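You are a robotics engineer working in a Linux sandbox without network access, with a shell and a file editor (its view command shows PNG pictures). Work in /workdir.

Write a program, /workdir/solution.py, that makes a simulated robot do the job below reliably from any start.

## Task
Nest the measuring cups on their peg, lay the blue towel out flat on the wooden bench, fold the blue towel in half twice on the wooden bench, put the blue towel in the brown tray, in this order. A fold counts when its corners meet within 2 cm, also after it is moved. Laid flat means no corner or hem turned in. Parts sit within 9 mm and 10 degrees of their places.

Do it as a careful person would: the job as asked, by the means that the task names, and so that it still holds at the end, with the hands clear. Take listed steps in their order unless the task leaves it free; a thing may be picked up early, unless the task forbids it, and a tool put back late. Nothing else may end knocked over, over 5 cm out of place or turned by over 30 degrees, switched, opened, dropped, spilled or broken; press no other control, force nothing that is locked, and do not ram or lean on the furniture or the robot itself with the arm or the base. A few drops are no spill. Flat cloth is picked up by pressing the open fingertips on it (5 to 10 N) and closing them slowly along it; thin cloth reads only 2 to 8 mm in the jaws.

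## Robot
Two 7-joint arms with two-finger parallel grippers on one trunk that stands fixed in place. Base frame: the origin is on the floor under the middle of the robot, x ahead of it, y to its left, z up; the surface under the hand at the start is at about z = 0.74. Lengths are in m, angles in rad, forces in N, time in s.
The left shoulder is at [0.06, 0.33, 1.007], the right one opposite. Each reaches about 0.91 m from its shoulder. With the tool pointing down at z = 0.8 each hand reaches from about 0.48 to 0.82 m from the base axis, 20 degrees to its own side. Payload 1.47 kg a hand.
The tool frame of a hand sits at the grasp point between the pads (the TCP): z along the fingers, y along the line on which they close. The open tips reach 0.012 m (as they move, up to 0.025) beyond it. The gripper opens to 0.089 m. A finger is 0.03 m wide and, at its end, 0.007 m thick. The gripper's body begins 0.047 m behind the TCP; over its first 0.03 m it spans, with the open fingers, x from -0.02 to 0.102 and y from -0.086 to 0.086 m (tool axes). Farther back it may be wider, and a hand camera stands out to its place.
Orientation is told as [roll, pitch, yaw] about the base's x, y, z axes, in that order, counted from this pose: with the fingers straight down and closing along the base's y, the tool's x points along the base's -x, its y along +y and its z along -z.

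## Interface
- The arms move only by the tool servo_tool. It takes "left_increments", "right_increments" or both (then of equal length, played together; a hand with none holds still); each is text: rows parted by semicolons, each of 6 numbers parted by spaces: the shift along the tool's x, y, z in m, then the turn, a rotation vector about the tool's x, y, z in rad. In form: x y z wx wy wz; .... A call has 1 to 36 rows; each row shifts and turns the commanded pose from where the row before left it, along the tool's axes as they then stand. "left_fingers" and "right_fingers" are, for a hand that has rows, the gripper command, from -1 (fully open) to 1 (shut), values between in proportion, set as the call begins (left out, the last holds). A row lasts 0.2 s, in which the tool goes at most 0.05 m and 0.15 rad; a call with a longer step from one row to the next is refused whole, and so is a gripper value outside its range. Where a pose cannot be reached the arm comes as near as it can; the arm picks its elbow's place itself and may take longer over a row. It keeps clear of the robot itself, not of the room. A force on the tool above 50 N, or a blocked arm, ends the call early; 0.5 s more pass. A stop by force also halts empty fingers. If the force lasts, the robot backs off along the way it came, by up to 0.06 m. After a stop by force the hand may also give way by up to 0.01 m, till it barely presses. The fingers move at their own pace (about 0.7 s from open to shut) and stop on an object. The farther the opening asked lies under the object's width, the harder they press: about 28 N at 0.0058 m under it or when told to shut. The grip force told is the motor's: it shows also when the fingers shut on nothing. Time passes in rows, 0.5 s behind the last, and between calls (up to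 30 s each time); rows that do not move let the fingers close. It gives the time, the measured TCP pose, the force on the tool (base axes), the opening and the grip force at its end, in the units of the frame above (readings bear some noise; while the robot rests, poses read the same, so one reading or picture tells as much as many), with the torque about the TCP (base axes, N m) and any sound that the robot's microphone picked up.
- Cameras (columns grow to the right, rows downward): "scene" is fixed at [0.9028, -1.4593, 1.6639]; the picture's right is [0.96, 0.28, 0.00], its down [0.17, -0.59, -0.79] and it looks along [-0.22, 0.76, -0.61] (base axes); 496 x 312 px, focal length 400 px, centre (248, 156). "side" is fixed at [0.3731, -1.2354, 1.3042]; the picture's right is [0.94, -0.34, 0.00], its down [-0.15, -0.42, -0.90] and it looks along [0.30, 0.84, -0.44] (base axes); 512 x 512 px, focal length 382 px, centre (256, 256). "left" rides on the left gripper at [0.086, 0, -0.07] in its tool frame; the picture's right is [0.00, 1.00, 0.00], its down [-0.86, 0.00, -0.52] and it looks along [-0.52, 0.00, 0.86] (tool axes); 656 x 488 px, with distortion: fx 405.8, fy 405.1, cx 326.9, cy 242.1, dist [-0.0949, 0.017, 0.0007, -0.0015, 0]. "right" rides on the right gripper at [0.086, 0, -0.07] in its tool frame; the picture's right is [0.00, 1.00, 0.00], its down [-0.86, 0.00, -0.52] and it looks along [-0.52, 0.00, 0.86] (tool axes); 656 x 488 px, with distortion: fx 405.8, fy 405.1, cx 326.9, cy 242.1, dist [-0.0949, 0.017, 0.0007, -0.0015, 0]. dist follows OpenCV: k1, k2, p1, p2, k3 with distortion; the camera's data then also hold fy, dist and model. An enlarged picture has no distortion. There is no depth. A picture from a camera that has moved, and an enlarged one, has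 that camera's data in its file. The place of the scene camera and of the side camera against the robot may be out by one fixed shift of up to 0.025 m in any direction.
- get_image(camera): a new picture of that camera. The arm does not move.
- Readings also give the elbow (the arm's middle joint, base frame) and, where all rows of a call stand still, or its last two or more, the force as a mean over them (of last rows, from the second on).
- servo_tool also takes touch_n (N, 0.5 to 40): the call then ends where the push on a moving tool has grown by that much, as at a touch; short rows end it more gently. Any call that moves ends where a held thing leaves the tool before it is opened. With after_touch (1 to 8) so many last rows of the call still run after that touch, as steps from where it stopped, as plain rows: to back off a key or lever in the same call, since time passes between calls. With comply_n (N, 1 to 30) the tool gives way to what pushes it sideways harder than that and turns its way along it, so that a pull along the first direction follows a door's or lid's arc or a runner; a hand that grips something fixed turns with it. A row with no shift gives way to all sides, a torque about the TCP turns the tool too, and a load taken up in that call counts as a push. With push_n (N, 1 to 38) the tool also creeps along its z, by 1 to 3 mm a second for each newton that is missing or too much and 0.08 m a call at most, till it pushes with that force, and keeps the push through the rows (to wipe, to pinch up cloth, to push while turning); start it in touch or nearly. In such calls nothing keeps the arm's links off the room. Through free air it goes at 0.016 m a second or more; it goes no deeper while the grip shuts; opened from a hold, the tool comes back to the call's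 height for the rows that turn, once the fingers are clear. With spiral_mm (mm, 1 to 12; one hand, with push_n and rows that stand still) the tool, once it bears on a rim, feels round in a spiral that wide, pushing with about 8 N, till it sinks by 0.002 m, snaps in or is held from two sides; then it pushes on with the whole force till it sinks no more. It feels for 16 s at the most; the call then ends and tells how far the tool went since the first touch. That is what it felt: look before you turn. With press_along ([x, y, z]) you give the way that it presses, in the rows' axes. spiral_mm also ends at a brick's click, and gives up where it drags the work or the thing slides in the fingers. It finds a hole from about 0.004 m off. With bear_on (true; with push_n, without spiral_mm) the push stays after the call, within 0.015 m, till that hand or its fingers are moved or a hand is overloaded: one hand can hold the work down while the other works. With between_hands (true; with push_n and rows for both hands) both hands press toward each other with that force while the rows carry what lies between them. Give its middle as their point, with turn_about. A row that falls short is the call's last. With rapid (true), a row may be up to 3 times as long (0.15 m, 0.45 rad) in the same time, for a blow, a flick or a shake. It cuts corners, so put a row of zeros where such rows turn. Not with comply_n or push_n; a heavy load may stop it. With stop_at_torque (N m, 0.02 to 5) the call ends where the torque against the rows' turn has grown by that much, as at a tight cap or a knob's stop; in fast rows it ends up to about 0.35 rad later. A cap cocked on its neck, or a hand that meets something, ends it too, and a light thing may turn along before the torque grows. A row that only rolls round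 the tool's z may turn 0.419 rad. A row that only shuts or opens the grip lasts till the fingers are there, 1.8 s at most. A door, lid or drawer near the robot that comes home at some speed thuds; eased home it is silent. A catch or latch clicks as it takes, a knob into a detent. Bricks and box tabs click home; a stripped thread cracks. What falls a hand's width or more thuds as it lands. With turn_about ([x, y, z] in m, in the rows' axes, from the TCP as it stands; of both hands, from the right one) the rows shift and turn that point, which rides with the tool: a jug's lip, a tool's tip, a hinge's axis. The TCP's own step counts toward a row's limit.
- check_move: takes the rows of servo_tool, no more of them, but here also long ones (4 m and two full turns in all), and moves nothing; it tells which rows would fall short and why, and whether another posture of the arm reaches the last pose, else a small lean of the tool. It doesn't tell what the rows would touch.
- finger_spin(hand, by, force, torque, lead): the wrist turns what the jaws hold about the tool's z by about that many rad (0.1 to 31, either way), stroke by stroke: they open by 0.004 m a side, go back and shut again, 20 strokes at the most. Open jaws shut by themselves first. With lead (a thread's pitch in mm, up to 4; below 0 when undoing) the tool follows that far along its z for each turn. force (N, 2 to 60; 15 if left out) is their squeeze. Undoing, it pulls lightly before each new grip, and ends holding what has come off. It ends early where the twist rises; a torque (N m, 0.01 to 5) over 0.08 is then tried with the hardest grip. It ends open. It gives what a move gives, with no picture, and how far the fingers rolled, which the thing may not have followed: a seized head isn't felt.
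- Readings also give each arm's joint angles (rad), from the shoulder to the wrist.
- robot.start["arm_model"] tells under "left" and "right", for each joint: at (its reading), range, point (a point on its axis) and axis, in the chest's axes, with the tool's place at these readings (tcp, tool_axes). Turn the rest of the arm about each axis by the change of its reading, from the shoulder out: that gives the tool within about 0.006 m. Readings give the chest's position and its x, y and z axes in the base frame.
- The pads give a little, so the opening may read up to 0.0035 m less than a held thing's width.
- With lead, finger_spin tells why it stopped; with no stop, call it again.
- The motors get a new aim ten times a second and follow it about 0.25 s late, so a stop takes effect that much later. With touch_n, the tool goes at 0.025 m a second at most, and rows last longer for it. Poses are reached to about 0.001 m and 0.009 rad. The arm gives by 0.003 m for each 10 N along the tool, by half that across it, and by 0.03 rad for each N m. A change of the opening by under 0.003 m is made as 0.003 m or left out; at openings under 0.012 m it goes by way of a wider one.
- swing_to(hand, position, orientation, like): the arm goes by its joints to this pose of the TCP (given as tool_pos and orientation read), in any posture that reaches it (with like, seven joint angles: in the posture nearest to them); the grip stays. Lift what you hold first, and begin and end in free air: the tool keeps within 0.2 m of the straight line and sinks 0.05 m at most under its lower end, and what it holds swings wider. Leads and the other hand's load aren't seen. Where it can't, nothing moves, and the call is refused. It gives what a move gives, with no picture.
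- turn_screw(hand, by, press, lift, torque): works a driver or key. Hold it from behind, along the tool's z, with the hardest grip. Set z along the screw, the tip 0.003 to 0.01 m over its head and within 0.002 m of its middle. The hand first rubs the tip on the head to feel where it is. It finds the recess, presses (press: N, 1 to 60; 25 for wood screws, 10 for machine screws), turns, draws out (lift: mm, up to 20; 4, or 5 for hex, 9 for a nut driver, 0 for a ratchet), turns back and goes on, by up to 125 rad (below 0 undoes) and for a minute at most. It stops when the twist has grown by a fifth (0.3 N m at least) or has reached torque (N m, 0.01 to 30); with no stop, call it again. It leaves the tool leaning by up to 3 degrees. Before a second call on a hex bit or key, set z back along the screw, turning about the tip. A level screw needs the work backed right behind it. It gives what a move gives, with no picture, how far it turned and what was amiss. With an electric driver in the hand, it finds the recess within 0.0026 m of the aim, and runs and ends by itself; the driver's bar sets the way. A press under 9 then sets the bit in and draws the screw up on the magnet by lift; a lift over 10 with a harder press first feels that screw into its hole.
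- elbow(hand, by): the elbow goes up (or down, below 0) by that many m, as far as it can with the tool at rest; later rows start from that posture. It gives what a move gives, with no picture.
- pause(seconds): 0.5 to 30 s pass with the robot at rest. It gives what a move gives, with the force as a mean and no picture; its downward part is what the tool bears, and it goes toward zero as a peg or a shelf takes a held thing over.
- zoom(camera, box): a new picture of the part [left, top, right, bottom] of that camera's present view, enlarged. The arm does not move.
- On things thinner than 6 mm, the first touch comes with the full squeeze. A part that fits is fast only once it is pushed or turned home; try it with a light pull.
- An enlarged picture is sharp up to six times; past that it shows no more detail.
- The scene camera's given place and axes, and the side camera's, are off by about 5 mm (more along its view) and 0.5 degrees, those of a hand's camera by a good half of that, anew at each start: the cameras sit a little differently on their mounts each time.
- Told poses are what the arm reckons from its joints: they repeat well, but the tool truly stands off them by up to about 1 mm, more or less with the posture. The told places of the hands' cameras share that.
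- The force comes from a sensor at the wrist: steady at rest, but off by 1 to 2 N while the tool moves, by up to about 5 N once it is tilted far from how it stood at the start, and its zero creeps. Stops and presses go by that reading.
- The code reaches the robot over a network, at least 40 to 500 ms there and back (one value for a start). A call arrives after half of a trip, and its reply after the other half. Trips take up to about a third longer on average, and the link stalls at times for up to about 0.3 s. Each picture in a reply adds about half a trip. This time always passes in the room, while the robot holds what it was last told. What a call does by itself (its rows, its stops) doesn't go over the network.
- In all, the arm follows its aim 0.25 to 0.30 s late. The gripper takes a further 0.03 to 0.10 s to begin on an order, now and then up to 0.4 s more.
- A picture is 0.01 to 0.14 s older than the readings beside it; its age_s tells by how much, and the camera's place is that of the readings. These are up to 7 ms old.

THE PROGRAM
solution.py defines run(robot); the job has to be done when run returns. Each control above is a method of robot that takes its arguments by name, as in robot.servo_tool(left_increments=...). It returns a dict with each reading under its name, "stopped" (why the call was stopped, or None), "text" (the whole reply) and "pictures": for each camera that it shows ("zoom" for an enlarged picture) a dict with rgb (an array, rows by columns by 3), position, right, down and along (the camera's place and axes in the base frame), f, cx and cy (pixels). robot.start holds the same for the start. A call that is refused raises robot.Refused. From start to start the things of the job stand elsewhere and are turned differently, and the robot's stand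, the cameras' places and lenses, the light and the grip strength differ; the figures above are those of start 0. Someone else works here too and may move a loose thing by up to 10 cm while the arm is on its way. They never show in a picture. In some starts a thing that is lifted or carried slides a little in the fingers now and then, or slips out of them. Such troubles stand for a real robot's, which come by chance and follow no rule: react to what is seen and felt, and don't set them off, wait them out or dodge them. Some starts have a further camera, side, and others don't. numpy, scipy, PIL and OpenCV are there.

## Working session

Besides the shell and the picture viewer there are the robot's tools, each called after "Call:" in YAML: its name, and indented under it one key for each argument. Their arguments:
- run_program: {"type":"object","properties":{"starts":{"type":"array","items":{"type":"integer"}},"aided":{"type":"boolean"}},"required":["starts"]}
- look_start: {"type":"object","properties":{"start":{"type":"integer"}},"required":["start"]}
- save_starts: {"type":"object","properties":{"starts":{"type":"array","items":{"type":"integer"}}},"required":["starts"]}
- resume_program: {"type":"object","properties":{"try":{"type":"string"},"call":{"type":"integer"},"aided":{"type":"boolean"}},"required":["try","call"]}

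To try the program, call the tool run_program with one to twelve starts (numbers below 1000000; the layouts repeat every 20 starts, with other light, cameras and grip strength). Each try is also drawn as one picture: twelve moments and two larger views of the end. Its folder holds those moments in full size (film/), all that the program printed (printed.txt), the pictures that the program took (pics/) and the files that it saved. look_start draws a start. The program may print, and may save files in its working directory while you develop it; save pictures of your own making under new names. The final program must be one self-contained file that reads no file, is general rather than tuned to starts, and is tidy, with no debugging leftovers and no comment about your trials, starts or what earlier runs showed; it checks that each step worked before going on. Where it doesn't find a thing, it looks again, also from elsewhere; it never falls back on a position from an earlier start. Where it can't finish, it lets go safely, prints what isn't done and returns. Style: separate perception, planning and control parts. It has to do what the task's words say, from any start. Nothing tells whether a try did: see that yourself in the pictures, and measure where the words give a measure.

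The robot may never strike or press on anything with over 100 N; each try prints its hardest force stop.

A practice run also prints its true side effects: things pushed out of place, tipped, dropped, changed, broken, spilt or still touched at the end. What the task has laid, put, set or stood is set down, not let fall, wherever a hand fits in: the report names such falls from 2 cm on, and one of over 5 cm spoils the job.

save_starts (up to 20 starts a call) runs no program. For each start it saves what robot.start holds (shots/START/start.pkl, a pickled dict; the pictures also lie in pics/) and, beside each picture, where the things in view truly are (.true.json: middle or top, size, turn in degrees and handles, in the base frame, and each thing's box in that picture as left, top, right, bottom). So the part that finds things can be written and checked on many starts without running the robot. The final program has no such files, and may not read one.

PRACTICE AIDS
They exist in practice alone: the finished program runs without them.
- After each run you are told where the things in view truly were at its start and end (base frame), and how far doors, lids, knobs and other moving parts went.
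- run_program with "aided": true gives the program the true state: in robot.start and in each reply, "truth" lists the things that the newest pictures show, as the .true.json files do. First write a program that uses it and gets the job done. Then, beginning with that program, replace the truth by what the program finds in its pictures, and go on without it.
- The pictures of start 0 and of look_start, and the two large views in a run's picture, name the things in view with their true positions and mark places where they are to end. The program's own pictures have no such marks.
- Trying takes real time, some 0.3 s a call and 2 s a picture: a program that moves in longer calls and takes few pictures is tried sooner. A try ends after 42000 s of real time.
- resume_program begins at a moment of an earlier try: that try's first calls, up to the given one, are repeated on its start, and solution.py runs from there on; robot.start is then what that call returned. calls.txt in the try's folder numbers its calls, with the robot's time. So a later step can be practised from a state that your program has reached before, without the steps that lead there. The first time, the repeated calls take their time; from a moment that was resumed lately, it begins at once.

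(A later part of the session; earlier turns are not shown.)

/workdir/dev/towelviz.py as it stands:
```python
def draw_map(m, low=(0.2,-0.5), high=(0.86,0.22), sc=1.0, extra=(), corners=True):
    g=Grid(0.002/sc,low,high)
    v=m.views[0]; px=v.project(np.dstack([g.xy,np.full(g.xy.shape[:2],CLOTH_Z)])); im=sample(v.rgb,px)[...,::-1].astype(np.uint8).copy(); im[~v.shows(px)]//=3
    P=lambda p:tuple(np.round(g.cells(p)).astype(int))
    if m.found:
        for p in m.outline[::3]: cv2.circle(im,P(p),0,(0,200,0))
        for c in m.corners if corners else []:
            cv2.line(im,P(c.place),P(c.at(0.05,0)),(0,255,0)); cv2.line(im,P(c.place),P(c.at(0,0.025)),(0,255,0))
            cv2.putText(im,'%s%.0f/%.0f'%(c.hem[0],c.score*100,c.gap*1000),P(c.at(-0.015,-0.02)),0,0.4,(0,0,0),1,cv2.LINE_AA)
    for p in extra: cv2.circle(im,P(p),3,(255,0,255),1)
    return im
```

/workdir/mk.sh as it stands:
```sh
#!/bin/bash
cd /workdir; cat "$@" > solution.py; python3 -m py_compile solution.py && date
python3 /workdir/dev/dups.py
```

```bash
cd /workdir; cat src/37_towel.py
```

```text
# ----------------------------------------------------------------------------
# Perception: the towel
# ----------------------------------------------------------------------------
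TOWEL_LENGTH, TOWEL_WIDTH, CLOTH_Z = 0.45, 0.336, BENCH_Z + 0.002
BLUE, PALE, BARE = range(3)
CLOTH_SHADES = {BLUE: ("blue",), PALE: ("white", "grey")}
ANY_CLOTH = CLOTH_SHADES[BLUE] + CLOTH_SHADES[PALE]
# The stripes run along the short edges; these are the bands on both sides of each of the two hems.
HEM_BANDS = {"blue": [(-0.015, 0.0, BARE), (0.0, 0.019, BLUE), (0.019, 0.041, PALE), (0.041, 0.063, PALE)],
             "white": [(-0.015, 0.0, BARE), (0.0, 0.021, PALE), (0.021, 0.0435, BLUE), (0.0435, 0.064, PALE)]}
SURE = 0.72  # the score from which a corner counts as recognised


class Corner:
    """A corner of the towel, with the ways along its long edge and along its hem, and how well it shows.

    Its place is where the two edges would meet; gap tells how much of the tip is curled or turned in.
    """

    def __init__(self, place, inward, along, hem=None, score=0.0, gap=0.0):
        self.place, self.inward, self.along, self.hem, self.score, self.gap = place, inward, along, hem, score, gap

    def at(self, inward, along):
        return self.place + inward * self.inward + along * self.along


@lru_cache(maxsize=None)
def corner_patches(hem):
    """The patches of one colour along both edges of a corner, short of its tip, as (points, colour)."""
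    def patch(inward, along):
        return np.dstack(np.meshgrid(np.linspace(*inward, 4), np.linspace(*along, 4))).reshape(-1, 2)

    patches = [(patch((near + 0.003, far - 0.003), along), colour) for near, far, colour in HEM_BANDS[hem]
               for along in ((0.04, 0.06), (0.07, 0.095))]
    patches += [(patch((0.047, 0.06), (0.002, 0.016)), PALE), (patch((0.035, 0.06), (-0.012, -0.002)), BARE),
                (patch((-0.012, 0.025), (-0.015, -0.006)), BARE)]
    return np.array([points for points, _ in patches]), np.array([colour for _, colour in patches])


class TowelMap:
    """The towel seen from above: the colours of the bench's cells and the towel's outline among them."""

    def __init__(self, views, scene):
        self.grid, self.views = Grid(0.002, (0.16, -0.76), (1.04, 0.5)), views
        blue, pale, count = self.grid.likeness(views, CLOTH_Z, *CLOTH_SHADES.values())
        self.seen, possible = count > 0, scene.may_be_cloth(self.grid.xy)
        blue, pale = blue * possible, pale * possible
        self.colours = np.dstack([blue, pale, np.clip(self.seen - blue - pale, 0, 1)]).astype(np.float32)
        cloth = cv2.morphologyEx((blue + pale > 0.5).astype(np.uint8), cv2.MORPH_OPEN, np.ones((3, 3), np.uint8))
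        _, labels = cv2.connectedComponents(cloth)
        stripes = np.bincount(labels.ravel(), ((blue > 0.6) & (cloth > 0)).ravel())
        self.found = stripes.max() * self.grid.step ** 2 > 0.0008
        self.mask = np.zeros_like(cloth)
        if self.found:
            contour = max(cv2.findContours((labels == stripes.argmax()).astype(np.uint8), cv2.RETR_EXTERNAL,
                                           cv2.CHAIN_APPROX_NONE)[0], key=len)
            cv2.fillPoly(self.mask, [contour], 1)
            self.outline = self.grid.points(contour[:, 0])
            self.points = self.grid.xy[self.mask > 0]
            self.middle = self.points.mean(0)
            self.share = len(self.points) * self.grid.step ** 2 / (TOWEL_LENGTH * TOWEL_WIDTH)
            self.is_spread = self.share > 0.85

    def colours_at(self, points):
        cells = self.grid.cells(points)
        return sample(self.colours, cells.reshape(len(cells), -1, 2)).reshape(cells.shape[:-1] + (3,))

    def gap_to(self, point):
        return float(np.linalg.norm(self.outline - point, axis=1).min())

    def covers(self, points):
        """For each point, from 0 to 1, whether it lies on the towel."""
        return sample(self.mask.astype(np.float32), self.grid.cells(points)[None])[0]

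    def chord(self, start, end):
        """The length of the cloth on the line through two points."""
        beyond = 0.04 * unit(end - start)
        points = np.linspace(start - beyond, end + beyond, 500)
        return float(self.covers(points).sum() * np.linalg.norm(points[1] - points[0]))

    def chords(self, first, last):
        """The chords on ten lines that lie evenly between two others, each given by two points."""
        return [self.chord(*ends) for ends in np.linspace(first, last, 12)[1:-1]]

    @cached_property
    def tips(self):
        """The points at which the outline juts out, the sharpest first, each with the way into the cloth."""
        radius, tips = 0.025, []
        near = [self.points[np.linalg.norm(self.points - point, axis=1) < radius] for point in self.outline[::2]]
        shares = np.array([len(points) for points in near]) * self.grid.step ** 2 / (np.pi * radius ** 2)
        for k in np.argsort(shares):
            point = self.outline[2 * k]
            if shares[k] < 0.46 and all(np.linalg.norm(point - other) > radius for other, _ in tips):
                tips.append((point, unit(near[k].mean(0) - point)))
        return tips

    def match_corner(self, guess, hem, reach, twist):
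        """The corner with this hem that shows best within reach and twist of a guess."""
        patches, colours = corner_patches(hem)
        shifts = np.dstack(np.meshgrid(*[np.linspace(-reach, reach, 7)] * 2)).reshape(-1, 2)
        frames = np.array([[guess.inward, guess.along] @ turn(-angle * UP)[:2, :2]
                           for angle in np.linspace(-twist, twist, 11)])
        points = guess.place + shifts[:, None, None, None] + (patches @ frames[:, None])
        shown = self.colours_at(points.reshape((-1,) + points.shape[2:])).mean(2)[:, np.arange(len(colours)), colours]
        best = (shown.mean(1) + 0.3 * shown.min(1)).argmax()
        place = guess.place + shifts[best // len(frames)]
        return Corner(place, *frames[best % len(frames)], hem, float(shown[best].min()), self.gap_to(place))

    @cached_property
    def corners(self):
        """The corners that are recognised at the tips of the outline, the best first."""
        found, corners = [], []
        for point, way in self.tips:
            edges = unit(way + normal(way)), unit(way - normal(way))
            for order, hem in product((1, -1), HEM_BANDS):
                corner = Corner(point - 0.006 * way, *edges[::order])
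                for reach, twist in ((0.024, 0.55), (0.008, 0.12), (0.003, 0.04)):
                    corner = self.match_corner(corner, hem, reach, twist)
                found.append(corner)
        for corner in sorted(found, key=lambda corner: 8 * corner.gap - corner.score):
            sure = corner.score > (SURE if corner.gap < 0.018 else 0.93) and corner.gap < 0.026
            if sure and all(np.linalg.norm(corner.place - other.place) > 0.035 for other in corners):
                corners.append(corner)
        return corners

    def traces(self, point):
        """The outline from near a point on, in both senses, each with 1 if the cloth lies to its left, else -1."""
        run = np.roll(self.outline, -np.linalg.norm(self.outline - point, axis=1).argmin(), 0)
        sense = np.sign(cv2.contourArea(run.astype(np.float32), oriented=True))
        return (run, sense), (run[::-1], -sense)

    @cached_property
    def quad(self):
        return Quad(self)

    def hidden(self):
        """The points of the outline beyond which the views show nothing."""
        beside = cv2.dilate((~self.seen).astype(np.uint8), np.ones((9, 9), np.uint8))
        return self.grid.xy[(beside > 0) & (self.mask > 0)]

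    def near_hem(self):
        """The shades of the flat towel's near hem."""
        corners = self.quad.corners
        colours = self.colours_at(np.linspace(*(0.98 * corners[[1, 2]] + 0.02 * corners[[0, 3]]), 30)).mean(0)
        return CLOTH_SHADES[BLUE if colours[BLUE] > colours[PALE] else PALE]

    def tray_around(self):
        """The share of the outline beyond which the tray shows."""
        brown, _ = self.grid.likeness(self.views, CLOTH_Z, ("brown",))
        inner, outer = (cv2.dilate(self.mask, np.ones((size, size), np.uint8)) for size in (5, 9))
        return float((brown[outer > inner] > 0.5).mean())


class Quad:
    """The four straight edges that fit the towel's outline.

    The corners are the far left, near left, near right and far right one; the sides left, near, right and far.
    """

    def __init__(self, towel):
        middle, size, angle = cv2.minAreaRect(towel.outline.astype(np.float32))
        turns = int(np.round(angle / 90))
        frame = Rectangle(middle, np.radians(angle - 90 * turns), np.roll(size, turns))
        local, lines = frame.local(towel.outline), []
        for axis, sign in ((0, 1), (1, 1), (0, -1), (1, -1)):
            edge = (np.abs(local[:, 1 - axis]) < 0.42 * frame.size[1 - axis]) & (sign * local[:, axis] > 0)
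            points = towel.outline[edge] if edge.sum() > 5 else towel.outline
            line = cv2.fitLine(points.astype(np.float32), cv2.DIST_L1, 0, 1e-4, 1e-3).ravel()
            out = normal(line[:2]) * np.sign(sign * normal(line[:2]) @ frame.axes[axis])
            lines.append(np.r_[out, out @ line[2:] + towel.grid.step / 2])
        pairs = np.stack([lines, np.roll(lines, -1, 0)], 1)
        self.corners = np.array([np.linalg.lstsq(pair[:, :2], pair[:, 2], rcond=None)[0] for pair in pairs])
        self.sides = np.linalg.norm(self.corners - np.roll(self.corners, -1, 0), axis=1)
        self.middles = (self.corners + np.roll(self.corners, -1, 0)) / 2
        self.gaps = np.array([towel.gap_to(corner) for corner in self.corners])
        self.lengths = towel.chords(self.corners[[0, 1]], self.corners[[3, 2]])
        self.widths = towel.chords(self.corners[[0, 3]], self.corners[[1, 2]])

    def matches(self, length, width, under, over, gap):
        """Whether it is a full rectangle of this length (outward from the robot) and width, with no corner missing."""
        errors = np.r_[np.subtract(self.lengths, length), np.subtract(self.widths, width)]
        return -under < errors.min() and errors.max() < over and self.gaps.max() < gap

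    def is_flat(self, slack=0.0):
        return self.matches(TOWEL_LENGTH, TOWEL_WIDTH, 0.011 + 2 * slack, 0.035, 0.015 + slack)

    def is_half(self, slack=0.0):
        return self.matches(TOWEL_LENGTH / 2, TOWEL_WIDTH, 0.01 + slack, 0.016 + slack, 0.02 + slack)

    def is_quarter(self, slack=0.0, turned=False):
        sides = (TOWEL_WIDTH / 2, TOWEL_LENGTH / 2)[::-1 if turned else 1]
        return self.matches(*sides, 0.01 + slack, 0.017 + slack, 0.02 + slack)

    def shortfall(self, k, views, shades):
        """By how much, up to 0.03 m, cloth of these shades stays short of a corner in the views."""
        corner = self.corners[k]
        grid, edges = Grid(0.001, corner - 0.04, corner + 0.04), self.corners[[k - 1, (k + 1) % 4]] - corner
        inside = np.all((grid.xy - corner) @ edges.T > -0.004 * np.linalg.norm(edges, axis=1), axis=-1)
        own = (grid.likeness(views, CLOTH_Z, shades)[0] > 0.5) & inside
        patches = cv2.morphologyEx(own.astype(np.uint8), cv2.MORPH_OPEN, np.ones((7, 7), np.uint8))
        return float(np.linalg.norm(grid.xy[patches > 0] - corner, axis=1).min(initial=0.03))

    def underlap(self, k, view):
        """How widely the lower of two layers shows beside a near corner: its blue stripes lie under pale ones."""
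        corner, step = self.corners[k], 0.0005
        along, inward = (unit(self.corners[other] - corner) for other in (3 * (k - 1), 3 - k))
        across = np.arange(-0.008, 0.024, step)[:, None] * inward
        points = corner + np.arange(0.006, 0.11, 0.001)[:, None, None] * along + across
        blue = sample(view.likeness("blue"), view.project(np.dstack([points, np.full(points.shape[:2], CLOTH_Z)])))
        pale_on_top = (blue[:, -12:].mean(1, keepdims=True) < 0.3).astype(np.uint8)
        pale_on_top = cv2.erode(pale_on_top, np.ones((7, 1), np.uint8))
        return step * float((blue * pale_on_top).sum() / max(pale_on_top.sum(), 1))

    def has_far_hem(self):
        return (abs(self.sides[3] - TOWEL_WIDTH) < 0.06 and min(self.sides[[0, 2]]) > 0.27
                and max(self.gaps[[0, 3]]) < 0.06)

    def hems(self):
        """The pairs of corners at the ends of those sides that are as long as a hem, the neatest first."""
        pairs = []
        for k in np.flatnonzero(np.abs(self.sides - TOWEL_WIDTH) < 0.03):
            ends = [(k, k - 1, (k + 1) % 4), ((k + 1) % 4, (k + 2) % 4, k)]
            pairs.append([Corner(self.corners[at], *(unit(self.corners[other] - self.corners[at]) for other in others),
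                                 "any", 1.0, self.gaps[at]) for at, *others in ends])
        return sorted((pair for pair in pairs if max(corner.gap for corner in pair) < 0.045),
                      key=lambda pair: sum(corner.gap for corner in pair))


def hem_pairs(corners):
    """The pairs of corners that may be the two ends of one hem."""
    for first, second in combinations(corners, 2):
        apart = second.place - first.place
        facing = min(first.along @ unit(apart), -second.along @ unit(apart)) > 0.8 and np.linalg.norm(apart) > 0.24
        clear = min(first.score, second.score) > 0.92 and max(first.gap, second.gap) < 0.008
        if first.hem == second.hem and np.linalg.norm(apart) < TOWEL_WIDTH + 0.015 and (facing or clear):
            yield first, second


def cloth_share(view, place):
    """The share of a rectangle of the bench in which a view shows the towel."""
    grid = Grid(0.005, place.middle - 0.2, place.middle + 0.2)
    cloth, count = grid.likeness([view], CLOTH_Z, ANY_CLOTH)
    shown = (place.gap(grid.xy) < 0) & (count > 0)
    return (cloth[shown] > 0.5).sum() / max(shown.sum(), 1)
```

```bash
cd /workdir; cat src/44_plan_towel.py
```

```text
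# ----------------------------------------------------------------------------
# Planning: the towel
# ----------------------------------------------------------------------------
PINCH = 0.046  # the jaws gather so much cloth
FLAP = 0.022  # and so much is left beyond them at an edge
DEPTH = FLAP + PINCH / 2  # so the jaws' middle lies so far from that edge
INSET = 0.02  # and so far from the edge at their side
HANG = 0.52  # the height from which the towel hangs clear of the bench
STAND_FRONT = 0.16  # between the robot's stand and the bench is a gap, into which cloth can hang
LANE = 0.4  # the width that the towel and the hands need between the tray and the cups
SHUT_TIPS = np.array([0.0, 0.0, tip_reach(0.0)])


class Scene:
    """What stands around the towel, and the free lane between the tray and the cups."""

    def __init__(self, edge, tray, board, cups):
        self.edge, self.board, self.cups = edge, board, cups
        self.parts = [part for cup in cups for part in cup.parts()]
        round_cups = [(part[::3, None] + circle(0.015, 0.0, count=4)).reshape(-1, 3)[:, :2] for part in self.parts]
        self.beside = np.concatenate([board.border()] + round_cups)
        self.note_tray(tray)

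    def note_tray(self, tray):
        """Keeps the tray's place, and lays out the lane and in it the bed on which the towel is to lie."""
        self.tray, self.obstacles = tray, np.r_[tray.border(), self.beside]
        right, left = tray.corners()[:, 1].max(), self.beside[:, 1].min()
        self.lane, self.lane_width = (left + right) / 2, left - right
        self.bed = self.place(Rectangle((self.edge + 0.04 + TOWEL_LENGTH / 2, self.lane + 0.04), 0.0,
                                        (TOWEL_LENGTH + 0.04, TOWEL_WIDTH)), np.linspace(-0.1, 0.1, 9))
        self.over_gap = self.in_lane(max(STAND_FRONT + 0.018 - self.edge, -0.05))

    def in_lane(self, distance):
        """The point of the bed's middle line that lies so far from the bench's edge."""
        return self.bed.at([(self.edge - self.bed.middle[0]) / self.bed.axes[0, 0] + distance, 0.0])

    def may_be_cloth(self, xy):
        return (xy[..., 0] > self.edge) & (self.board.gap(xy) > 0.004)

    def floor(self, xy):
        """The height over the bench of what bears the cloth at this point."""
        return TRAY_FLOOR * (self.tray.gap(xy) < 0) + BOARD_THICK * (self.board.gap(xy) < 0)

    def room(self, points):
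        """The least gap between these points and the tray's rim, the board and the cups."""
        rim = np.maximum(np.abs(self.tray.gap(points) + 0.003) - 0.006, points[:, 2] - BENCH_Z - TRAY_HEIGHT)
        board = np.maximum(self.board.gap(points), points[:, 2] - BENCH_Z - BOARD_THICK)
        return min(gaps.min() for gaps in [rim, board] + [cup_gap(cup, points) - 0.01 for cup in self.cups])

    def place(self, wish, angles):
        """The rectangle to the left or right of the wished one, at one of these headings, that has room around it."""
        def cost(place):
            room = place.gap(self.obstacles).min()
            return (8 * max(0.035 - room, 0) + 20 * max(0.012 - room, 0)
                    + 0.2 * (abs(place.middle[1] - wish.middle[1]) + abs(place.angle - wish.angle)))

        return min((Rectangle(wish.middle + [0.0, shift], angle, wish.size)
                    for shift, angle in product(np.arange(-0.15, 0.15, 0.005), angles)), key=cost)


def overhead(model, target, distance=0.58):
    """A viewpoint over a point of the bench from which the picture runs along the lane."""
    across = np.array([0.0, -model.side])
    for lean in np.arange(0.0, 0.9, 0.1):
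        axes = tool_axes(heading(-across), 0.37 * across + lean * direction(model.azimuth(target)))
        pose = viewpoint(axes, at_height(target, BENCH_Z), distance * (1 - 0.15 * lean))
        if model.strain(pose) < 0.95:
            break
    return pose


def sidelong(model, corner):
    """A viewpoint beside a corner of the flat towel, from which a tip that stands up leaves a gap."""
    inward, outward = np.array([0.0, -model.side]), direction(model.azimuth(corner))
    poses = [viewpoint(tool_axes(heading(inward), 0.2 * inward + lean * outward), at_height(corner, BENCH_Z), 0.32)
             for lean in (0.0, 0.1, -0.1, 0.2, -0.2)]
    return min(poses, key=lambda pose: max(model.strain(pose), 0.95))


def tips_pose(xy, height, camera, lean=(0.0, 0.0), opening=0.0):
    """The pose with the middle of the fingertips so high over a point of the bench and the camera to that side."""
    axes = tool_axes(heading(-np.asarray(camera)), lean)
    return Pose(at_height(xy, BENCH_Z + height) - tip_reach(opening) * axes[:, 2], axes)


def holding_pose(model, xy, height, camera, lean=np.zeros(2)):
    """The like pose of shut fingertips, which leans in or out from the wished lean as reach demands."""
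    outward = direction(model.azimuth(xy))
    near = np.linalg.norm(xy - 0.25 * lean - model.shoulder[:2]) < 0.32 and height < 0.26
    for more in np.linspace(0.0, -0.6, 13) if near else np.linspace(0.0, 1.0, 21):
        pose = tips_pose(xy, height, camera, lean + more * outward)
        if model.strain(pose, wrist=False) < 0.96:
            break
    return pose


class ClothHold:
    """A spot at which the cloth is gathered into a ridge that runs on along, toward the other hand.

    The cloth lies inward of the ridge. At a corner, depth is the length of the corner's other edge.
    """

    def __init__(self, spot, along, inward, depth=0.0):
        self.spot, self.along, self.inward, self.depth = spot, along, inward, depth

    def pads(self):
        """Points under both fingertips."""
        return self.spot + box((-0.008, 0.008), (-0.025, 0.025), (0,))[:, :2] @ [self.along, self.inward]


class Pinch:
    """A hand's grip on a hold, with its camera along the ridge (side 1) or against it (-1)."""

    def __init__(self, hand, hold, side, opening=PINCH, lean=np.zeros(2), height=0.0):
        self.hand, self.hold, self.side, self.opening, self.lean = hand, hold, side, opening, np.linalg.norm(lean)
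        self.pose = tips_pose(hold.spot, height + 0.015 * self.lean, side * hold.along, lean, opening)

    def carried(self, model, xy, height, along, lean=np.zeros(2)):
        """The hand's pose when it holds the cloth there, with the ridge at this heading."""
        return holding_pose(model, np.asarray(xy), height, self.side * direction(along), lean)

    def face(self):
        """1 if the cloth must trail away from the robot to lie with the same face up as it was pinched, else -1."""
        return SIDE[self.hand] * np.sign(self.hold.inward @ normal(self.hold.along))


def corner_hold(place, along, inward, depth):
    return ClothHold(place + DEPTH * inward + INSET * along, along, inward, depth)


def edge_holds(run, sense, farthest):
    """Holds on a traced outline, each with its drawback: the longer and straighter the way to it, the better."""
    for distance in np.arange(farthest, 0.17, -0.03):
        end = np.argmax(np.linalg.norm(run[:-8] - run[0], axis=1) > distance)
        if end:
            bend = np.abs((run[:end + 8] - run[0]) @ normal(unit(run[end] - run[0]))).max()
            along = unit(run[end - 12] - run[end + 7])
            inward = -sense * normal(along)
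            yield 12 * max(bend - 0.008, 0.0) - distance, ClothHold(run[end] + DEPTH * inward, along, inward)


def hold_pairs(towel):
    """The pairs of holds by which the towel may be spread, each with its drawback, the most promising first.

    Two corners of a hem lay it flat. A corner and a spot on one of its edges bring the other edge to light.
    """
    pairs = []
    for pair in (towel.quad.hems() if towel.is_spread else []) + list(hem_pairs(towel.corners)):
        gaps = [corner.gap for corner in pair]
        deeper = np.clip(1.2 * (max(gaps) - 0.006), 0.0, 0.022)
        holds = [corner_hold(corner.at(deeper, 0.0), corner.along, corner.inward, TOWEL_LENGTH) for corner in pair]
        pairs.append((8 * sum(gaps) - 1.0, holds))
    for corner in towel.corners:
        for run, sense in towel.traces(corner.place):
            on_hem = (run[20] - run[0]) @ (corner.along - corner.inward) > 0
            first = (corner_hold(corner.place, corner.along, corner.inward, TOWEL_LENGTH) if on_hem else
                     corner_hold(corner.place, corner.inward, corner.along, TOWEL_WIDTH))
            pairs += [(drawback + 0.35 * on_hem + 8 * corner.gap, [first, second])
                      for drawback, second in edge_holds(run, sense, 0.3 if on_hem else 0.27)]
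    for rank, (point, _) in enumerate(towel.tips[:5]):
        for run, sense in towel.traces(point):
            along = unit(run[25] - run[0])
            first = ClothHold(point + 0.025 * along + 0.035 * sense * normal(along), along, sense * normal(along))
            pairs += [(drawback + 0.8 + 0.05 * rank, [first, second])
                      for drawback, second in edge_holds(run, sense, 0.3)]
    off_cloth = [sum(1 - towel.covers(hold.pads()).mean() for hold in pair) for _, pair in pairs]
    return sorted(((drawback + 1.5 * off, pair) for (drawback, pair), off in zip(pairs, off_cloth)),
                  key=lambda entry: entry[0])


def pinches(model, hand, scene, hold):
    """The ways in which a hand can take a hold, the easiest first."""
    outward, options = hold.along * np.sign(hold.along @ direction(model.azimuth(hold.spot))), []
    for side in (1, -1):
        for lean in (0.0, 0.07, 0.15, -0.15, 0.3, -0.3):
            pinch = Pinch(hand, hold, side, PINCH, lean * outward, scene.floor(hold.spot))
            strain = model.strain(pinch.pose)
            if strain < 0.99:
                tips = pinch.pose.apply([[0, 0.03, 0], [0, -0.03, 0]])
                points = pinch.pose.moved(0.004 * UP).apply(hand_points(PINCH))
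                if scene.room(points) > 0.002 and tips[:, 0].min() > scene.edge - 0.005:
                    options.append((max(strain, 0.6) + 2 * abs(lean), pinch))
                break
    return [pinch for _, pinch in sorted(options, key=lambda option: option[0])]


def station(models, pair, xy, height, span, across, lean=np.zeros(2)):
    """Poses for two hands that hold an edge straight across a point, the left hand at that heading from it."""
    return {pinch.hand: pinch.carried(models[pinch.hand], xy + SIDE[pinch.hand] * span / 2 * direction(across), height,
                                      heading(-SIDE[pinch.hand] * direction(across)), lean) for pinch in pair}


def trails_away(pair):
    """1 if the cloth is to trail from the hands away from the robot, -1 if toward it."""
    return 1 if is_hem(pair) or sum(pinch.face() * (1 + pinch.hold.depth) for pinch in pair) > 0 else -1


def is_hem(pair):
    return all(pinch.hold.depth for pinch in pair)


def plan_bed(scene, pair, span):
    """Where the cloth is laid; if one corner is held, so that both hands reach the edge which comes to light."""
    if is_hem(pair):
        return Rectangle(scene.bed.middle, scene.bed.angle, (TOWEL_LENGTH, TOWEL_WIDTH))
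    angle = float(np.clip(3 * scene.lane - 0.05, -0.45, -0.15)) * (pair[1].hold.depth > 0)
    depth = min(max([TOWEL_WIDTH] + [pinch.hold.depth for pinch in pair]), 0.38)
    return scene.place(Rectangle((0.335 + 0.45 * depth, scene.lane), angle, (depth, span + 0.1)), [angle])


def plan_hoist(models, scene, pair):
    """Poses that lift two pinches and bring them across the lane with no twist in the edge; None if too tight."""
    left, right = (pinch.hold.spot for pinch in pair)
    middle, span, across = (left + right) / 2, np.linalg.norm(left - right), heading(left - right)
    goal = np.array([0.55 if trails_away(pair) > 0 else 0.38, scene.bed.middle[1]])
    swing = wrap(heading(scene.bed.axes[1]) - across)
    stations, wrists = [{pinch.hand: pinch.pose for pinch in pair}], []
    for share, rise in ((0.0, 0.22), (0.3, 0.45), (0.65, 0.75), (1.0, 1.0)):
        line = direction(across + share * swing) * (span - share * max(span - 0.26, 0.0))
        stations.append({})
        for pinch in pair:
            side, along = SIDE[pinch.hand], heading(pinch.hold.along)
            along += share * (swing + wrap(heading(side * (right - left)) - along))
            xy = middle + share * (goal - middle) + side * line / 2
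            stations[-1][pinch.hand] = pinch.carried(models[pinch.hand], xy, rise * HANG, along)
    for poses in stations:
        if clearance(models, poses, 0.042) < 0.012 or max(models[hand].strain(poses[hand]) for hand in HANDS) > 1.0:
            return None
        wrists.append([models[hand].posture(poses[hand])[6] for hand in HANDS])
    return stations[1:] if np.abs(np.diff(wrists, axis=0)).max() < np.pi else None


def plan_pair(models, scene, holds):
    """Pinches for the left and the right hand on two holds and the poses by which they lift them; or None."""
    for left, right in sorted((holds, holds[::-1]), key=lambda pair: pair[1].spot[1] - pair[0].spot[1]):
        if left.spot[1] > right.spot[1] - 0.08:
            options = [pinches(models[hand], hand, scene, hold) for hand, hold in zip(HANDS, (left, right))]
            for pair in product(*options):
                lift = plan_hoist(models, scene, pair)
                if lift:
                    return pair, lift
    return None


def kind_of(holds):
    """A number that tells a hem, a part of a hem, a long edge and an unknown edge apart."""
    return sum(hold.depth for hold in holds)


def plan_spread(models, scene, towel, missed, rut, wish):
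    """The best plan for a pair of holds, or None. Pinches that lean or lie where others have missed are less sure.

    The rut tells how often in a row one kind of pair has been taken. The wish is for the "near" hem,
    for the "far" one, which turns the towel over, or for an "edge", which turns it round.
    """
    best, least = None, np.inf
    for drawback, holds in hold_pairs(towel)[:30]:
        drawback += 1.5 * (wish == "edge" and all(hold.depth for hold in holds)) + 0.1 * rut.get(kind_of(holds), 0) ** 2
        drawback += 0.5 * sum(np.linalg.norm(hold.spot - spot) < 0.025 for hold in holds for spot in missed)
        plan = drawback < least and plan_pair(models, scene, holds)
        if plan:
            far = sum(pinch.face() for pinch in plan[0]) < 0
            cost = drawback + sum(pinch.lean for pinch in plan[0]) + 0.5 * (is_hem(plan[0]) and far != (wish == "far"))
            if cost < least:
                best, least = plan, cost
    if best: best[0][0].cost = least  # DBG
    return best


def plan_single(models, scene, towel, missed):
    """A list with one pinch for either hand, at a tip of the towel or else at its middle; empty if there is none."""
    holds = [ClothHold(point + DEPTH * way, normal(way), way) for point, way in towel.tips]
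    holds += [ClothHold(towel.middle, normal(way), way) for way in np.eye(2)]
    holds.sort(key=lambda hold: sum(np.linalg.norm(hold.spot - spot) < 0.025 for spot in missed))
    return next(([pinch] for hold in holds for hand in (HANDS if hold.spot[1] > -0.05 else HANDS[::-1])
                 for pinch in pinches(models[hand], hand, scene, hold)), [])


def plan_laying(models, pair, span, bed, start, end, lean=np.zeros(2)):
    """Poses by which hanging cloth is laid down in a bed; it first touches at a flat slant."""
    drop, across = bed.size[0] - DEPTH, heading(bed.axes[1])
    profile = (0.0, HANG - 0.03), (0.06, drop), (0.3, 0.8 * drop), (0.7, 0.35 * drop), (1.0, 0.03)
    for first in np.linspace(start, bed.middle, 12):
        stations = [station(models, pair, first + along * (end - first), height, span, across, along ** 3 * lean)
                    for along, height in profile]
        if all(models[hand].strain(poses[hand], wrist=False) < 1.0 for poses in stations[:3] for hand in HANDS):
            break
    return stations


def plan_smoothing(models, scene, quad, far):
    """For each hand, the pose in which it presses its corner of the far or near hem, and how it draws it from there.

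    The far hem is drawn till the whole towel is on the bench; the near one is only set square.
    """
    way = unit(quad.middles[3] - quad.middles[1])
    hem, outward = (quad.middles[3], way) if far else (quad.middles[1], -way)
    pull = scene.edge + 0.04 + TOWEL_LENGTH - hem[0] if far else 0.005
    ends, moves = [0, 3] if far else [1, 2], {}
    narrow = quad.sides[1 + 2 * far] - 1.2 * np.maximum(quad.gaps[ends] - 0.018, 0.0).sum() < 0.315
    for hand, k in zip(HANDS, ends):
        aside = SIDE[hand] * normal(way)
        spot = quad.corners[k] - (0.01 + max(quad.gaps[k] - 0.018, 0.0)) * (outward + 1.2 * aside)
        shift = hem + pull * outward + min(TOWEL_WIDTH, quad.sides[1 + 2 * far] + 0.04) / 2 * aside - quad.corners[k]
        end = holding_pose(models[hand], spot + shift, 0.0, way if narrow else -aside)
        moves[hand] = (end.moved(at_height(-shift, 0.0)), at_height(outward + 0.6 * aside, 0.0), at_height(shift, 0.0))
    return moves


def plan_trail(scene):
    """Points and heights along which one hand draws the hanging towel out in the lane."""
    return [(np.array([x, scene.lane]), height) for x, height in ((0.3, 0.56), (0.33, 0.5), (0.48, 0.36), (0.72, 0.05))]


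def plan_doubling(models, scene, pair, span, drop, start, end):
    """Three lists of poses for cloth that is pinched along its middle.

    The first lifts it, the second brings it to the start so gently that it does not swing, and the third
    lets it down into the gap and draws it over the bench's edge, which wipes its ends flat.
    """
    def stations(*steps):
        return [station(models, pair, point, height, span, np.pi / 2 + twist, -lean * scene.bed.axes[0])
                for point, height, twist, lean in steps]

    middle, top = (pair[0].hold.spot + pair[1].hold.spot) / 2, drop + 0.04
    twist, phases = wrap(heading(pair[1].hold.along) - np.pi / 2), np.linspace(0.0, 2 * np.pi, 29)[1:]
    return (stations((middle, 0.09, twist, 0.0), (middle, top, twist, 0.0)),
            stations(*((middle + share * (start - middle), top, (1 - share) * twist, 0.45 * share)
                       for share in (phases - np.sin(phases)) / (2 * np.pi))),
            stations((start, 0.095, 0.0, 0.45),
                     (scene.in_lane(0.0), 0.05, 0.0, 0.45),
                     (scene.in_lane(0.05), 0.04, 0.0, 0.4),
                     (scene.in_lane(end - 0.03), 0.03, scene.bed.angle, 0.35),
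                     (scene.in_lane(end), 0.014, scene.bed.angle, 0.35)))


def plan_drag(spot, way, tray):
    """Points, heights and headings that turn the folded towel and draw it, fold first, over the rim into the tray."""
    into, pivot = -tray.axes[1], spot - 0.12 * way
    path = [(pivot + 0.12 * direction(angle), 0.035, angle)
            for angle in heading(way) + np.linspace(0.0, wrap(heading(into) - heading(way)), 7)[1:]]
    start, end = path[-1][0], tray.middle + (TOWEL_WIDTH / 4 - 0.02) * into
    lead, t = np.linalg.norm(end - start) / 3 * into, np.linspace(0, 1, 11)[1:, None]
    curve = np.hstack([(1 - t) ** 3, 3 * t * (1 - t) ** 2, 3 * t * t * (1 - t), t ** 3])
    path += [(point, 0.0, heading(into)) for point in curve @ [start, start + 0.3 * lead, end - 1.6 * lead, end]]
    past_rim = [tray.size[1] / 2 - tray.local(point)[1] for point, _, _ in path]
    heights = np.interp(past_rim, (-0.14, -0.06, 0.03, 0.12, past_rim[-1]), (0.035, 0.085, 0.085, 0.045, 0.024))
    return [(point, height, angle) for (point, _, angle), height in zip(path, heights)]


def plan_shove(model, tray, by):
    """Poses of the open fingertips before the tray's right wall and after they have pushed it so far to the left."""
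    way = np.sign(by) * tray.axes[1]
    touch = tray.at([0.0, 0.003 - tray.size[1] / 2]) - 0.018 * way
    ways = [[tips_pose(xy, 0.017, side * way, opening=FULL_OPENING) for xy in (touch - 0.02 * way, touch + [0.0, by])]
            for side in (1, -1)]
    return min(ways, key=lambda poses: max(model.strain(pose) for pose in poses))
```

```bash
cd /workdir; cat dev/towel_dbg.py; cat mkt.sh; cat tmp/ps.py
```

```text
import glob, json
def truth_of(job, corner):
    t = job.arms.robot.thing('towel')
    if not t: return ''
    K = np.array(t['own_corners'])
    if isinstance(corner, np.ndarray):
        d = np.linalg.norm(K[:, :2] - corner, axis=1); return '(%.2f %.2f) #%d@%.0f' % (*corner, d.argmin(), d.min() * 1000)
    k = np.linalg.norm(K[:, :2] - corner.place, axis=1).argmin()
    return '%s gap%.0f true#%d err %s z%.3f' % (corner.hem, corner.gap * 1000, k, np.round((corner.place - K[k, :2]) * 1000), K[k, 2])
NLOOK = [0]
def record(job, towel):
    r = job.arms.robot; t = r.thing('towel'); NLOOK[0] += 1
    if not FOLDED[0]: capped(r)
    log('LOOK', NLOOK[0], 'call', r.n, 't=%.0f' % r.t, 'held []', 'area %.3f' % (towel.share if towel.found else 0), 'open', t and t.get('lies_open'),
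        [('%.2f' % c.score, truth_of(job, c)) for c in towel.corners] if towel.found and not FOLDED[0] else '', t and t['own_corners'])
    if towel.found and (towel.share > 0.85 or FOLDED[0]):
        q = Quad(towel); log('  QUAD sides', q.sides, 'gaps', np.round(q.gaps * 1000), 'len', np.round(np.array(q.lengths) * 1000).astype(int), 'wid', np.round(np.array(q.widths) * 1000).astype(int))
    y = job.scene.lane if not towel.found or abs(towel.middle[1] - job.scene.lane) < 0.15 else towel.middle[1]
    im = draw_map(towel, (0.2, y - 0.3), (0.84, y + 0.3), extra=t['own_corners'] if t else (), corners=not FOLDED[0])
    cv2.imwrite('map_%02d.png' % NLOOK[0], im); MAP0[0] = np.array([0.2, y - 0.3])
FOLDED = [0]
def tell_plan(job, towel, plan, took):
    if not plan: return log('ACTION none took %.1f' % took)
    pair = plan[0]
    kind = 'hem' if all(p.hold.depth for p in pair) else 'part' if any(p.hold.depth > 0.4 for p in pair) else 'edge' if any(p.hold.depth for p in pair) else 'blind'
    log('ACTION', kind, '%.2f' % pair[0].cost, 'best %.2f' % hold_pairs(towel)[0][0], [truth_of(job.hands, p.hold.spot) for p in pair], 'faces', [int(p.face()) for p in pair], 'lean', [round(p.lean, 2) for p in pair], 'took %.1f' % took)
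    f = 'map_%02d.png' % NLOOK[0]; im = cv2.imread(f)
    if im is not None:
        for p in pair:
            a, b = ((np.array([p.hold.spot + k * PINCH / 2 * p.hold.inward for k in (1, -1)]) - MAP0[0]) / 0.002)[:, ::-1].round().astype(int)
            cv2.line(im, tuple(a), tuple(b), (0, 0, 255) if p.hand == 'left' else (0, 140, 255), 3)
        cv2.imwrite(f, im)
MAP0 = [0]
SHOTS = []
def shot(hands, tag, which=HANDS):
    for h in which:
        p = hands.arms.robot.get_image(camera=h)['pictures'][h]
        im = p['rgb'][190:420, 97:557, ::-1].copy(); cv2.putText(im, h[0] + ' ' + tag, (3, 14), 0, 0.45, (0, 255, 255), 1)
        SHOTS.append(im); cv2.imwrite('shot_%02d.png' % len(SHOTS), im)
    t = hands.arms.robot.thing('towel'); log('  SHOT', len(SHOTS), tag, t and t['own_corners'], t and t['top_z'])
def corner_errors(r, q):
    t = r.thing('towel')
    if t:
        K = np.array(t['own_corners']); k = np.linalg.norm(K[:, None, :2] - q.corners, axis=2).argmin(1); inward = np.sign(q.corners.mean(0) - q.corners[k])
        LASTNEAR[0] = [int(x) for x in np.flatnonzero(K[:, 0] < q.corners[:, 0].mean())]
        log('  CORNERS', np.round(np.c_[(K[:, :2] - q.corners[k]) * inward, K[:, 2] - 0.741] * 1000).astype(int).tolist(), 'near', [int(x) for x in np.flatnonzero(K[:, 0] < q.corners[:, 0].mean())], 'flat', q.is_flat())
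def setup(robot, cups=True):
    r = Spy(robot); arms = Arms(r); eyes = Eyes(arms)
    views = survey(arms, eyes)
    job = CupJob(arms, eyes, views['left'])
    tray = find_tray(views['right'])
    edge = find_bench_edge(views['left'] + views['right'])
    if cups:
        arms.travel({'right': rest_pose('right')}); log('CUPS', job.run())
    scene = Scene(edge, tray, job.board, [c for c in job.cups.values() if c and (cups or job.board.gap(c.pose.place) < 0)])
    log('SCENE edge %.3f lane %.3f' % (edge, scene.lane), scene.bed.middle, scene.bed.angle)
    return r, arms, eyes, ClothHands(arms, eyes, scene)

def fold_errors(r, tag):
    t = r.thing('towel'); K = np.array(t['own_corners']) if t else None
    if t: log('ERR', tag, 'pairs', np.round((K[0] - K[1]) * 1000), np.round((K[3] - K[2]) * 1000), 'max4 %.0f' % (1000 * max(np.linalg.norm(a - b) for a in K for b in K)), 'flat4 %.0f' % (1000 * max(np.linalg.norm((a - b)[:2]) for a in K for b in K)), 'top', t['top_z'], np.round((K - K.mean(0) * [1, 1, 0] - [0, 0, 0.741]) * 1000).astype(int).tolist())
def load_pic(f):
    d = json.load(open(f[:-4] + '.json')); d['rgb'] = cv2.imread(f)[:, :, ::-1].copy(); return d
def resume_setup(robot, run):
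    """Rebuilds what the survey of an earlier try found."""
    first = pickle.load(open('/workdir/shots/%d/start.pkl' % start_no(), 'rb'))
    r = Spy(robot); now = dict(robot.start); r.start = first
    arms = Arms(r); eyes = Eyes(arms); views = {}
    for hand in HANDS:
        pics = [load_pic(f) for f in sorted(glob.glob('/workdir/runs/%s_start%d/pics/*_%s.png' % (run, start_no(), hand)))[1:5]]
        tools = [told_pose(p) * eyes.tool_in_camera[hand] for p in pics]
        views[hand] = eyes.calibrate(hand, [(p, t, [t.apply(part) for part in finger_parts(FULL_OPENING)]) for p, t in zip(pics, tools)])[1:]
    job = CupJob(arms, eyes, views['left'])
    scene = Scene(find_bench_edge(views['left'] + views['right']), find_tray(views['right']), job.board, [job.cups['teal']])
    arms.state = now; arms.aim = {hand: arms.pose(hand) for hand in HANDS}
    return r, arms, eyes, ClothHands(arms, eyes, scene)
def run_no():
    import re
    m = re.search(r'(\d+)_', os.path.basename(os.getcwd())); return int(m.group(1)) if m else 0

def frame_errors(K):
    """Corners relative to their mean, along the hands' line (y) and across it."""
    return np.round((K - K.mean(0) * [1, 1, 0] - [0, 0, 0.741]) * 1000).astype(int).tolist()
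def peek(hands, tag):
    r = hands.arms.robot
    if type(r._r).__name__ == 'Fake': return
    p = np.mean([hands.tips(h) for h in hands.held], 0) - [0.03 * (tag in ('laid',)), 0, 0.09 * (tag in ('hang',))]
    d = r.start['pictures']['scene']; v = p - d['position']; z = v @ d['along']
    u, w = d['cx'] + d['f'] * (v @ d['right']) / z, d['cy'] + d['f'] * (v @ d['down']) / z
    box = [int(max(u - 62, 0)), int(max(w - 44, 0))]; box += [box[0] + 124, box[1] + 88]
    try:
        im = r.zoom(camera='scene', box=box)['pictures']['zoom']['rgb'][:, :, ::-1]
        im = cv2.resize(im, (460, 326), interpolation=cv2.INTER_AREA); cv2.putText(im, tag, (3, 30), 0, 0.45, (0, 255, 255), 1)
        PEEKS.append(tag); cv2.imwrite('peek_%02d.png' % len(PEEKS), im)
    except Exception as e: log('peek failed', e)
    t = r.thing('towel')
    if t: log('  PEEK', len(PEEKS), tag, np.array(t['own_corners']).mean(0), frame_errors(np.array(t['own_corners'])))
PEEKS = []

def SKIP_CUPS(job): return type(job.arms.robot._r).__name__ == 'Fake'
def tray_truth(r):
    t = r.thing('brown tray'); return t and (t['centre'], round(np.radians(t['yaw'] + 90), 3))
def tell_curls(hands, quad, curls):
    r = hands.arms.robot; t = r.thing('towel'); out = ''
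    if t:
        K = np.array(t['own_corners'])
        for k, c in zip((1, 2, 0, 3), curls):
            i = np.linalg.norm(K[:, :2] - quad.corners[k], axis=1).argmin(); inward = np.sign(quad.corners.mean(0) - quad.corners[k])
            out += ' | q%d #%d side %.0f top %.0f true %s' % (k, i, c * 1000, quad.gaps[k] * 1000, np.round(np.r_[(K[i, :2] - quad.corners[k]) * inward, K[i, 2] - 0.741] * 1000).astype(int).tolist())
    log('  CURLS', np.round(np.array(curls) * 1000).astype(int).tolist(), 'call', r.n, out)
def tell_cover(hands, was_open):
    view = hands.eyes.overview(Rectangle(hands.scene.in_lane(0.54), 0.0, (0.1, 0.2)))
    log('  COVER %.2f' % cloth_share(view, Rectangle(hands.scene.in_lane(0.24), 0.0, (0.08, 0.22))), was_open, 'call', hands.arms.robot.n)
FORCE = {}
def forced(job, stage, slack):
    if slack == 0 and FORCE.get(start_no()) == stage:
        log('ACTION FORCED redo'); return 0
    return stage
def check(job, towel, top_hem, stage):
    fold_errors(job.arms.robot, ('fold1', 'fold2', 'tray')[job.done - 1])
    log('RESULT', job.done, '->', stage, 't=%.0f' % job.arms.robot.t, top_hem[0], 'short', [round(1000 * towel.quad.shortfall(k, towel.views, top_hem)) for k in ([1, 2], [job.folding.stacked], [job.folding.stacked - 1])[job.done - 1]], 'tray %.2f' % towel.tray_around())
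    if job.done >= 2 and stage >= 3 and CLOSEUP:
        c = towel.quad.corners[2 if job.done == 2 else 1]
        job.arms.reach({'right': overhead(job.arms.model['right'], 0.8 * c + 0.2 * towel.middle, 0.22)}); job.hands.eyes.look('right'); log('CLOSEUP call', job.arms.robot.n)
CLOSEUP = False
def measure(hands, loose, tag):
    t = hands.arms.robot.thing('towel')
    if not t: return
    K = np.array(t['own_corners']); h = loose.hold
    left = normal(h.along); d = np.c_[(K[:, :2] - h.spot) @ left, (K[:, :2] - h.spot) @ h.along, K[:, 2] - 0.741] * 1000
    log('  M', tag, 'y', d[:, 0].round().astype(int).tolist(), 'x', d[:, 1].round().astype(int).tolist(), 'z', d[:, 2].round().astype(int).tolist(), 'op', hands.arms.opening('left'), hands.arms.opening('right'))
def cycles(*a): pass

def swing(hands):
    r = hands.arms.robot
    if type(r._r).__name__ == 'Fake': return
    X = []
    for _ in range(4):
        r.get_image(camera='scene'); t = r.thing('towel')
        if t and t.get('own_corners'): X.append(np.array(t['own_corners'])[:, 0])
    if X: log('  SWING', np.round((np.mean(X, 1) - hands.tips('right')[0]) * 1000), 'front', np.round((np.max(X) - hands.scene.edge) * 1000), 'back', np.round((np.min(X) - STAND_FRONT) * 1000))
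def tell_top(hands, quad, left, right, top):
    t = hands.arms.robot.thing('towel'); true = skew = None
    if t:
        K = np.array(t['own_corners']); up = LASTNEAR[0]; low = [k for k in range(4) if k not in up]
        skew = round(1000 * (K[up, 1].mean() - K[low, 1].mean()), 1); nr = min(up, key=lambda k: K[k, 1]); true = 1 if nr % 2 else -1
    log('  TOP left %.2f right %.2f' % (1000 * left, 1000 * right), 'cue', top, 'type', true, 'skew', skew, 'call', hands.arms.robot.n)
    return true if TRUE_TOP and true else FAKE_TOP if type(hands.arms.robot._r).__name__ == 'Fake' else top
TRUE_TOP = False; LASTNEAR = [None]; FAKE_TOP = -1
def capped(r):
    if r.t > CAP[0]: log('CAPPED'); CAP[0] = 1e9; raise RuntimeError('time cap')
CAP = [1500]
#!/bin/bash
cd /workdir; ./mk.sh src/00* src/20* src/3* src/4* src/50* src/60* src/7* src/90* dev/dbg.py dev/towelviz.py dev/towel_dbg.py "$@"
# usage: ps.py run cols scale l:t:r:b n n n ...
import sys,glob,cv2
sys.path.insert(0,'/workdir'); from tools_sheet import sheet
run=sys.argv[1]; l,t,r,b=map(int,sys.argv[4].split(':'))
ims=[cv2.imread(glob.glob(f'/workdir/runs/{run}/pics/{int(n):03d}_*.png')[0])[t:b,l:r] for n in sys.argv[5:]]
sheet(ims,int(sys.argv[2]),'/workdir/tmp/a.png',float(sys.argv[3]),sys.argv[5:])
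```

```bash
cd /workdir; ls runs | sed 's/_start.*//' | sort | uniq -c | tail -20; ls runs/047_start101/pics | wc -l; ls runs/047_start101/pics | tr '\n' ' ' | cut -c1-4000; echo; head -30 runs/047_start101/calls.txt; ls tmp | head -100; ls dev
```

```text
      1 027
      1 028
      1 029
      4 030
     12 031
     12 032
      1 033
     12 034
     12 035
      2 036
      2 037
     12 038
     12 039
     12 041
     12 042
      2 043
     12 044
      2 045
     12 046
     12 047
208
000_left.json 000_left.png 000_right.json 000_right.png 000_scene.json 000_scene.png 000_side.json 000_side.png 001_left.json 001_left.png 002_right.json 002_right.png 004_left.json 004_left.png 005_right.json 005_right.png 008_left.json 008_left.png 009_right.json 009_right.png 011_left.json 011_left.png 012_right.json 012_right.png 016_left.json 016_left.png 020_left.json 020_left.png 025_left.json 025_left.png 027_left.json 027_left.png 030_left.json 030_left.png 037_left.json 037_left.png 040_left.json 040_left.png 046_left.json 046_left.png 051_left.json 051_left.png 054_left.json 054_left.png 056_left.json 056_left.png 064_left.json 064_left.png 066_left.json 066_left.png 070_left.json 070_left.png 075_left.json 075_left.png 078_left.json 078_left.png 080_left.json 080_left.png 087_left.json 087_left.png 090_left.json 090_left.png 093_left.json 093_left.png 098_left.json 098_left.png 101_left.json 101_left.png 103_left.json 103_left.png 110_left.json 110_left.png 112_right.json 112_right.png 116_right.json 116_right.png 141_right.json 141_right.png 167_right.json 167_right.png 189_right.json 189_right.png 205_right.json 205_right.png 229_right.json 229_right.png 253_right.json 253_right.png 274_right.json 274_right.png 290_scene.json 290_scene.png 294_right.json 294_right.png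 304_right.json 304_right.png 313_right.json 313_right.png 315_left.json 315_left.png 316_right.json 316_right.png 319_left.json 319_left.png 320_right.json 320_right.png 341_right.json 341_right.png 343_left.json 343_left.png 344_right.json 344_right.png 373_right.json 373_right.png 376_right.json 376_right.png 393_right.json 393_right.png 395_right.json 395_right.png 417_right.json 417_right.png 440_right.json 440_right.png 461_right.json 461_right.png 479_right.json 479_right.png 487_right.json 487_right.png 495_right.json 495_right.png 498_left.json 498_left.png 499_right.json 499_right.png 501_left.json 501_left.png 502_right.json 502_right.png 523_right.json 523_right.png 526_left.json 526_left.png 527_right.json 527_right.png 553_right.json 553_right.png 555_right.json 555_right.png 575_right.json 575_right.png 597_right.json 597_right.png 619_right.json 619_right.png 640_right.json 640_right.png 660_right.json 660_right.png 681_right.json 681_right.png 702_right.json 702_right.png 722_right.json 722_right.png 743_right.json 743_right.png 745_right.json 745_right.png 766_right.json 766_right.png 786_right.json 786_right.png 807_right.json 807_right.png 824_right.json 824_right.png 832_right.json 832_right.png 841_right.json 841_right.png 859_right.json 859_right.png 867_right.json 867_right.png 875_right.json 875_right.png 877_left.json 877_left.png 878_right.json 878_right.png 880_left.json 880_left.png 881_right.json 881_right.png 904_right.json 904_right.png 906_left.json 906_left.png 907_right.json 907_right.png 933_right.json 933_right.png 935_right.json 935_right.png 951_right.json 951_right.png 

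1 0.2 s get_image
2 0.5 s get_image
3 3.9 s servo_tool
4 4.1 s get_image
5 4.4 s get_image
6 7.7 s servo_tool
7 7.9 s get_image
8 8.2 s get_image
9 11.5 s servo_tool
10 11.7 s get_image
11 12.1 s get_image
12 17.8 s servo_tool
13 19.9 s servo_tool
14 20.1 s get_image
15 22.5 s servo_tool
16 23.4 s servo_tool
17 23.6 s get_image
18 26.5 s servo_tool
19 27.9 s servo_tool
20 30.9 s servo_tool
21 31.1 s get_image
22 34.4 s servo_tool
23 34.6 s get_image
24 37.3 s servo_tool
25 37.5 s get_image
26 39.5 s servo_tool
27 41.0 s servo_tool
28 42.1 s servo_tool
29 43.3 s servo_tool
30 45.3 s servo_tool
M.npy
a.png
a1.png
a2.png
all_left.png
all_right.png
all_scene.png
b.png
c1.py
carry.py
col.pkl
cornerview.py
cover.py
cue.py
cuetest.py
cups.pkl
curl2.py
curl3.py
curls.py
cyc.py
easetest.py
f1view.py
f2.py
fake_start1
foldtab.py
goes.py
grid.py
hang.py
held.pkl
held1.py
held2.py
held3.py
heldset.py
hl.py
k.py
k1.py
k2.py
lanes.py
log.txt
pairs.py
ps.py
reach_check.py
rej.py
rt.py
sc49.py
sc49b.py
seq.py
seton.py
shear.py
shove.py
t.py
t2.py
t3.py
t4.py
t5.py
tests.py
tidy1.py
turntest.py
y88.py
base.py
callpic.py
colours.py
colours2.py
cupdata.py
dbg.py
dups.py
empty.py
exp1.py
exp2.py
exp3.py
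exp4.py
exp5.py
exp6.py
exp_common.py
exp_cycles.py
exp_self.py
fake.py
fit_dims.py
fit_fingers.py
force.py
fsheet.py
kin.py
lookpic.py
looks_of.sh
offline.py
old_control.py
proto_fold.py
queue.json
run_cups.py
run_e1.py
run_e2.py
run_e3.py
run_e4.py
run_e5.py
run_e6.py
run_e7.py
run_t1.py
run_t2.py
run_t3.py
run_t4.py
run_t5.py
run_t6.py
shotpic.py
stack.py
t1.py
t2.py
t3.py
t4.py
t5.py
t6.py
t7.py
t8.py
t9.py
test_cups.py
test_grasp.py
test_mount.py
test_mount2.py
test_rect.py
towel_dbg.py
towelviz.py
truth.py
unused.py
wsheet.py
zoommap.py
```

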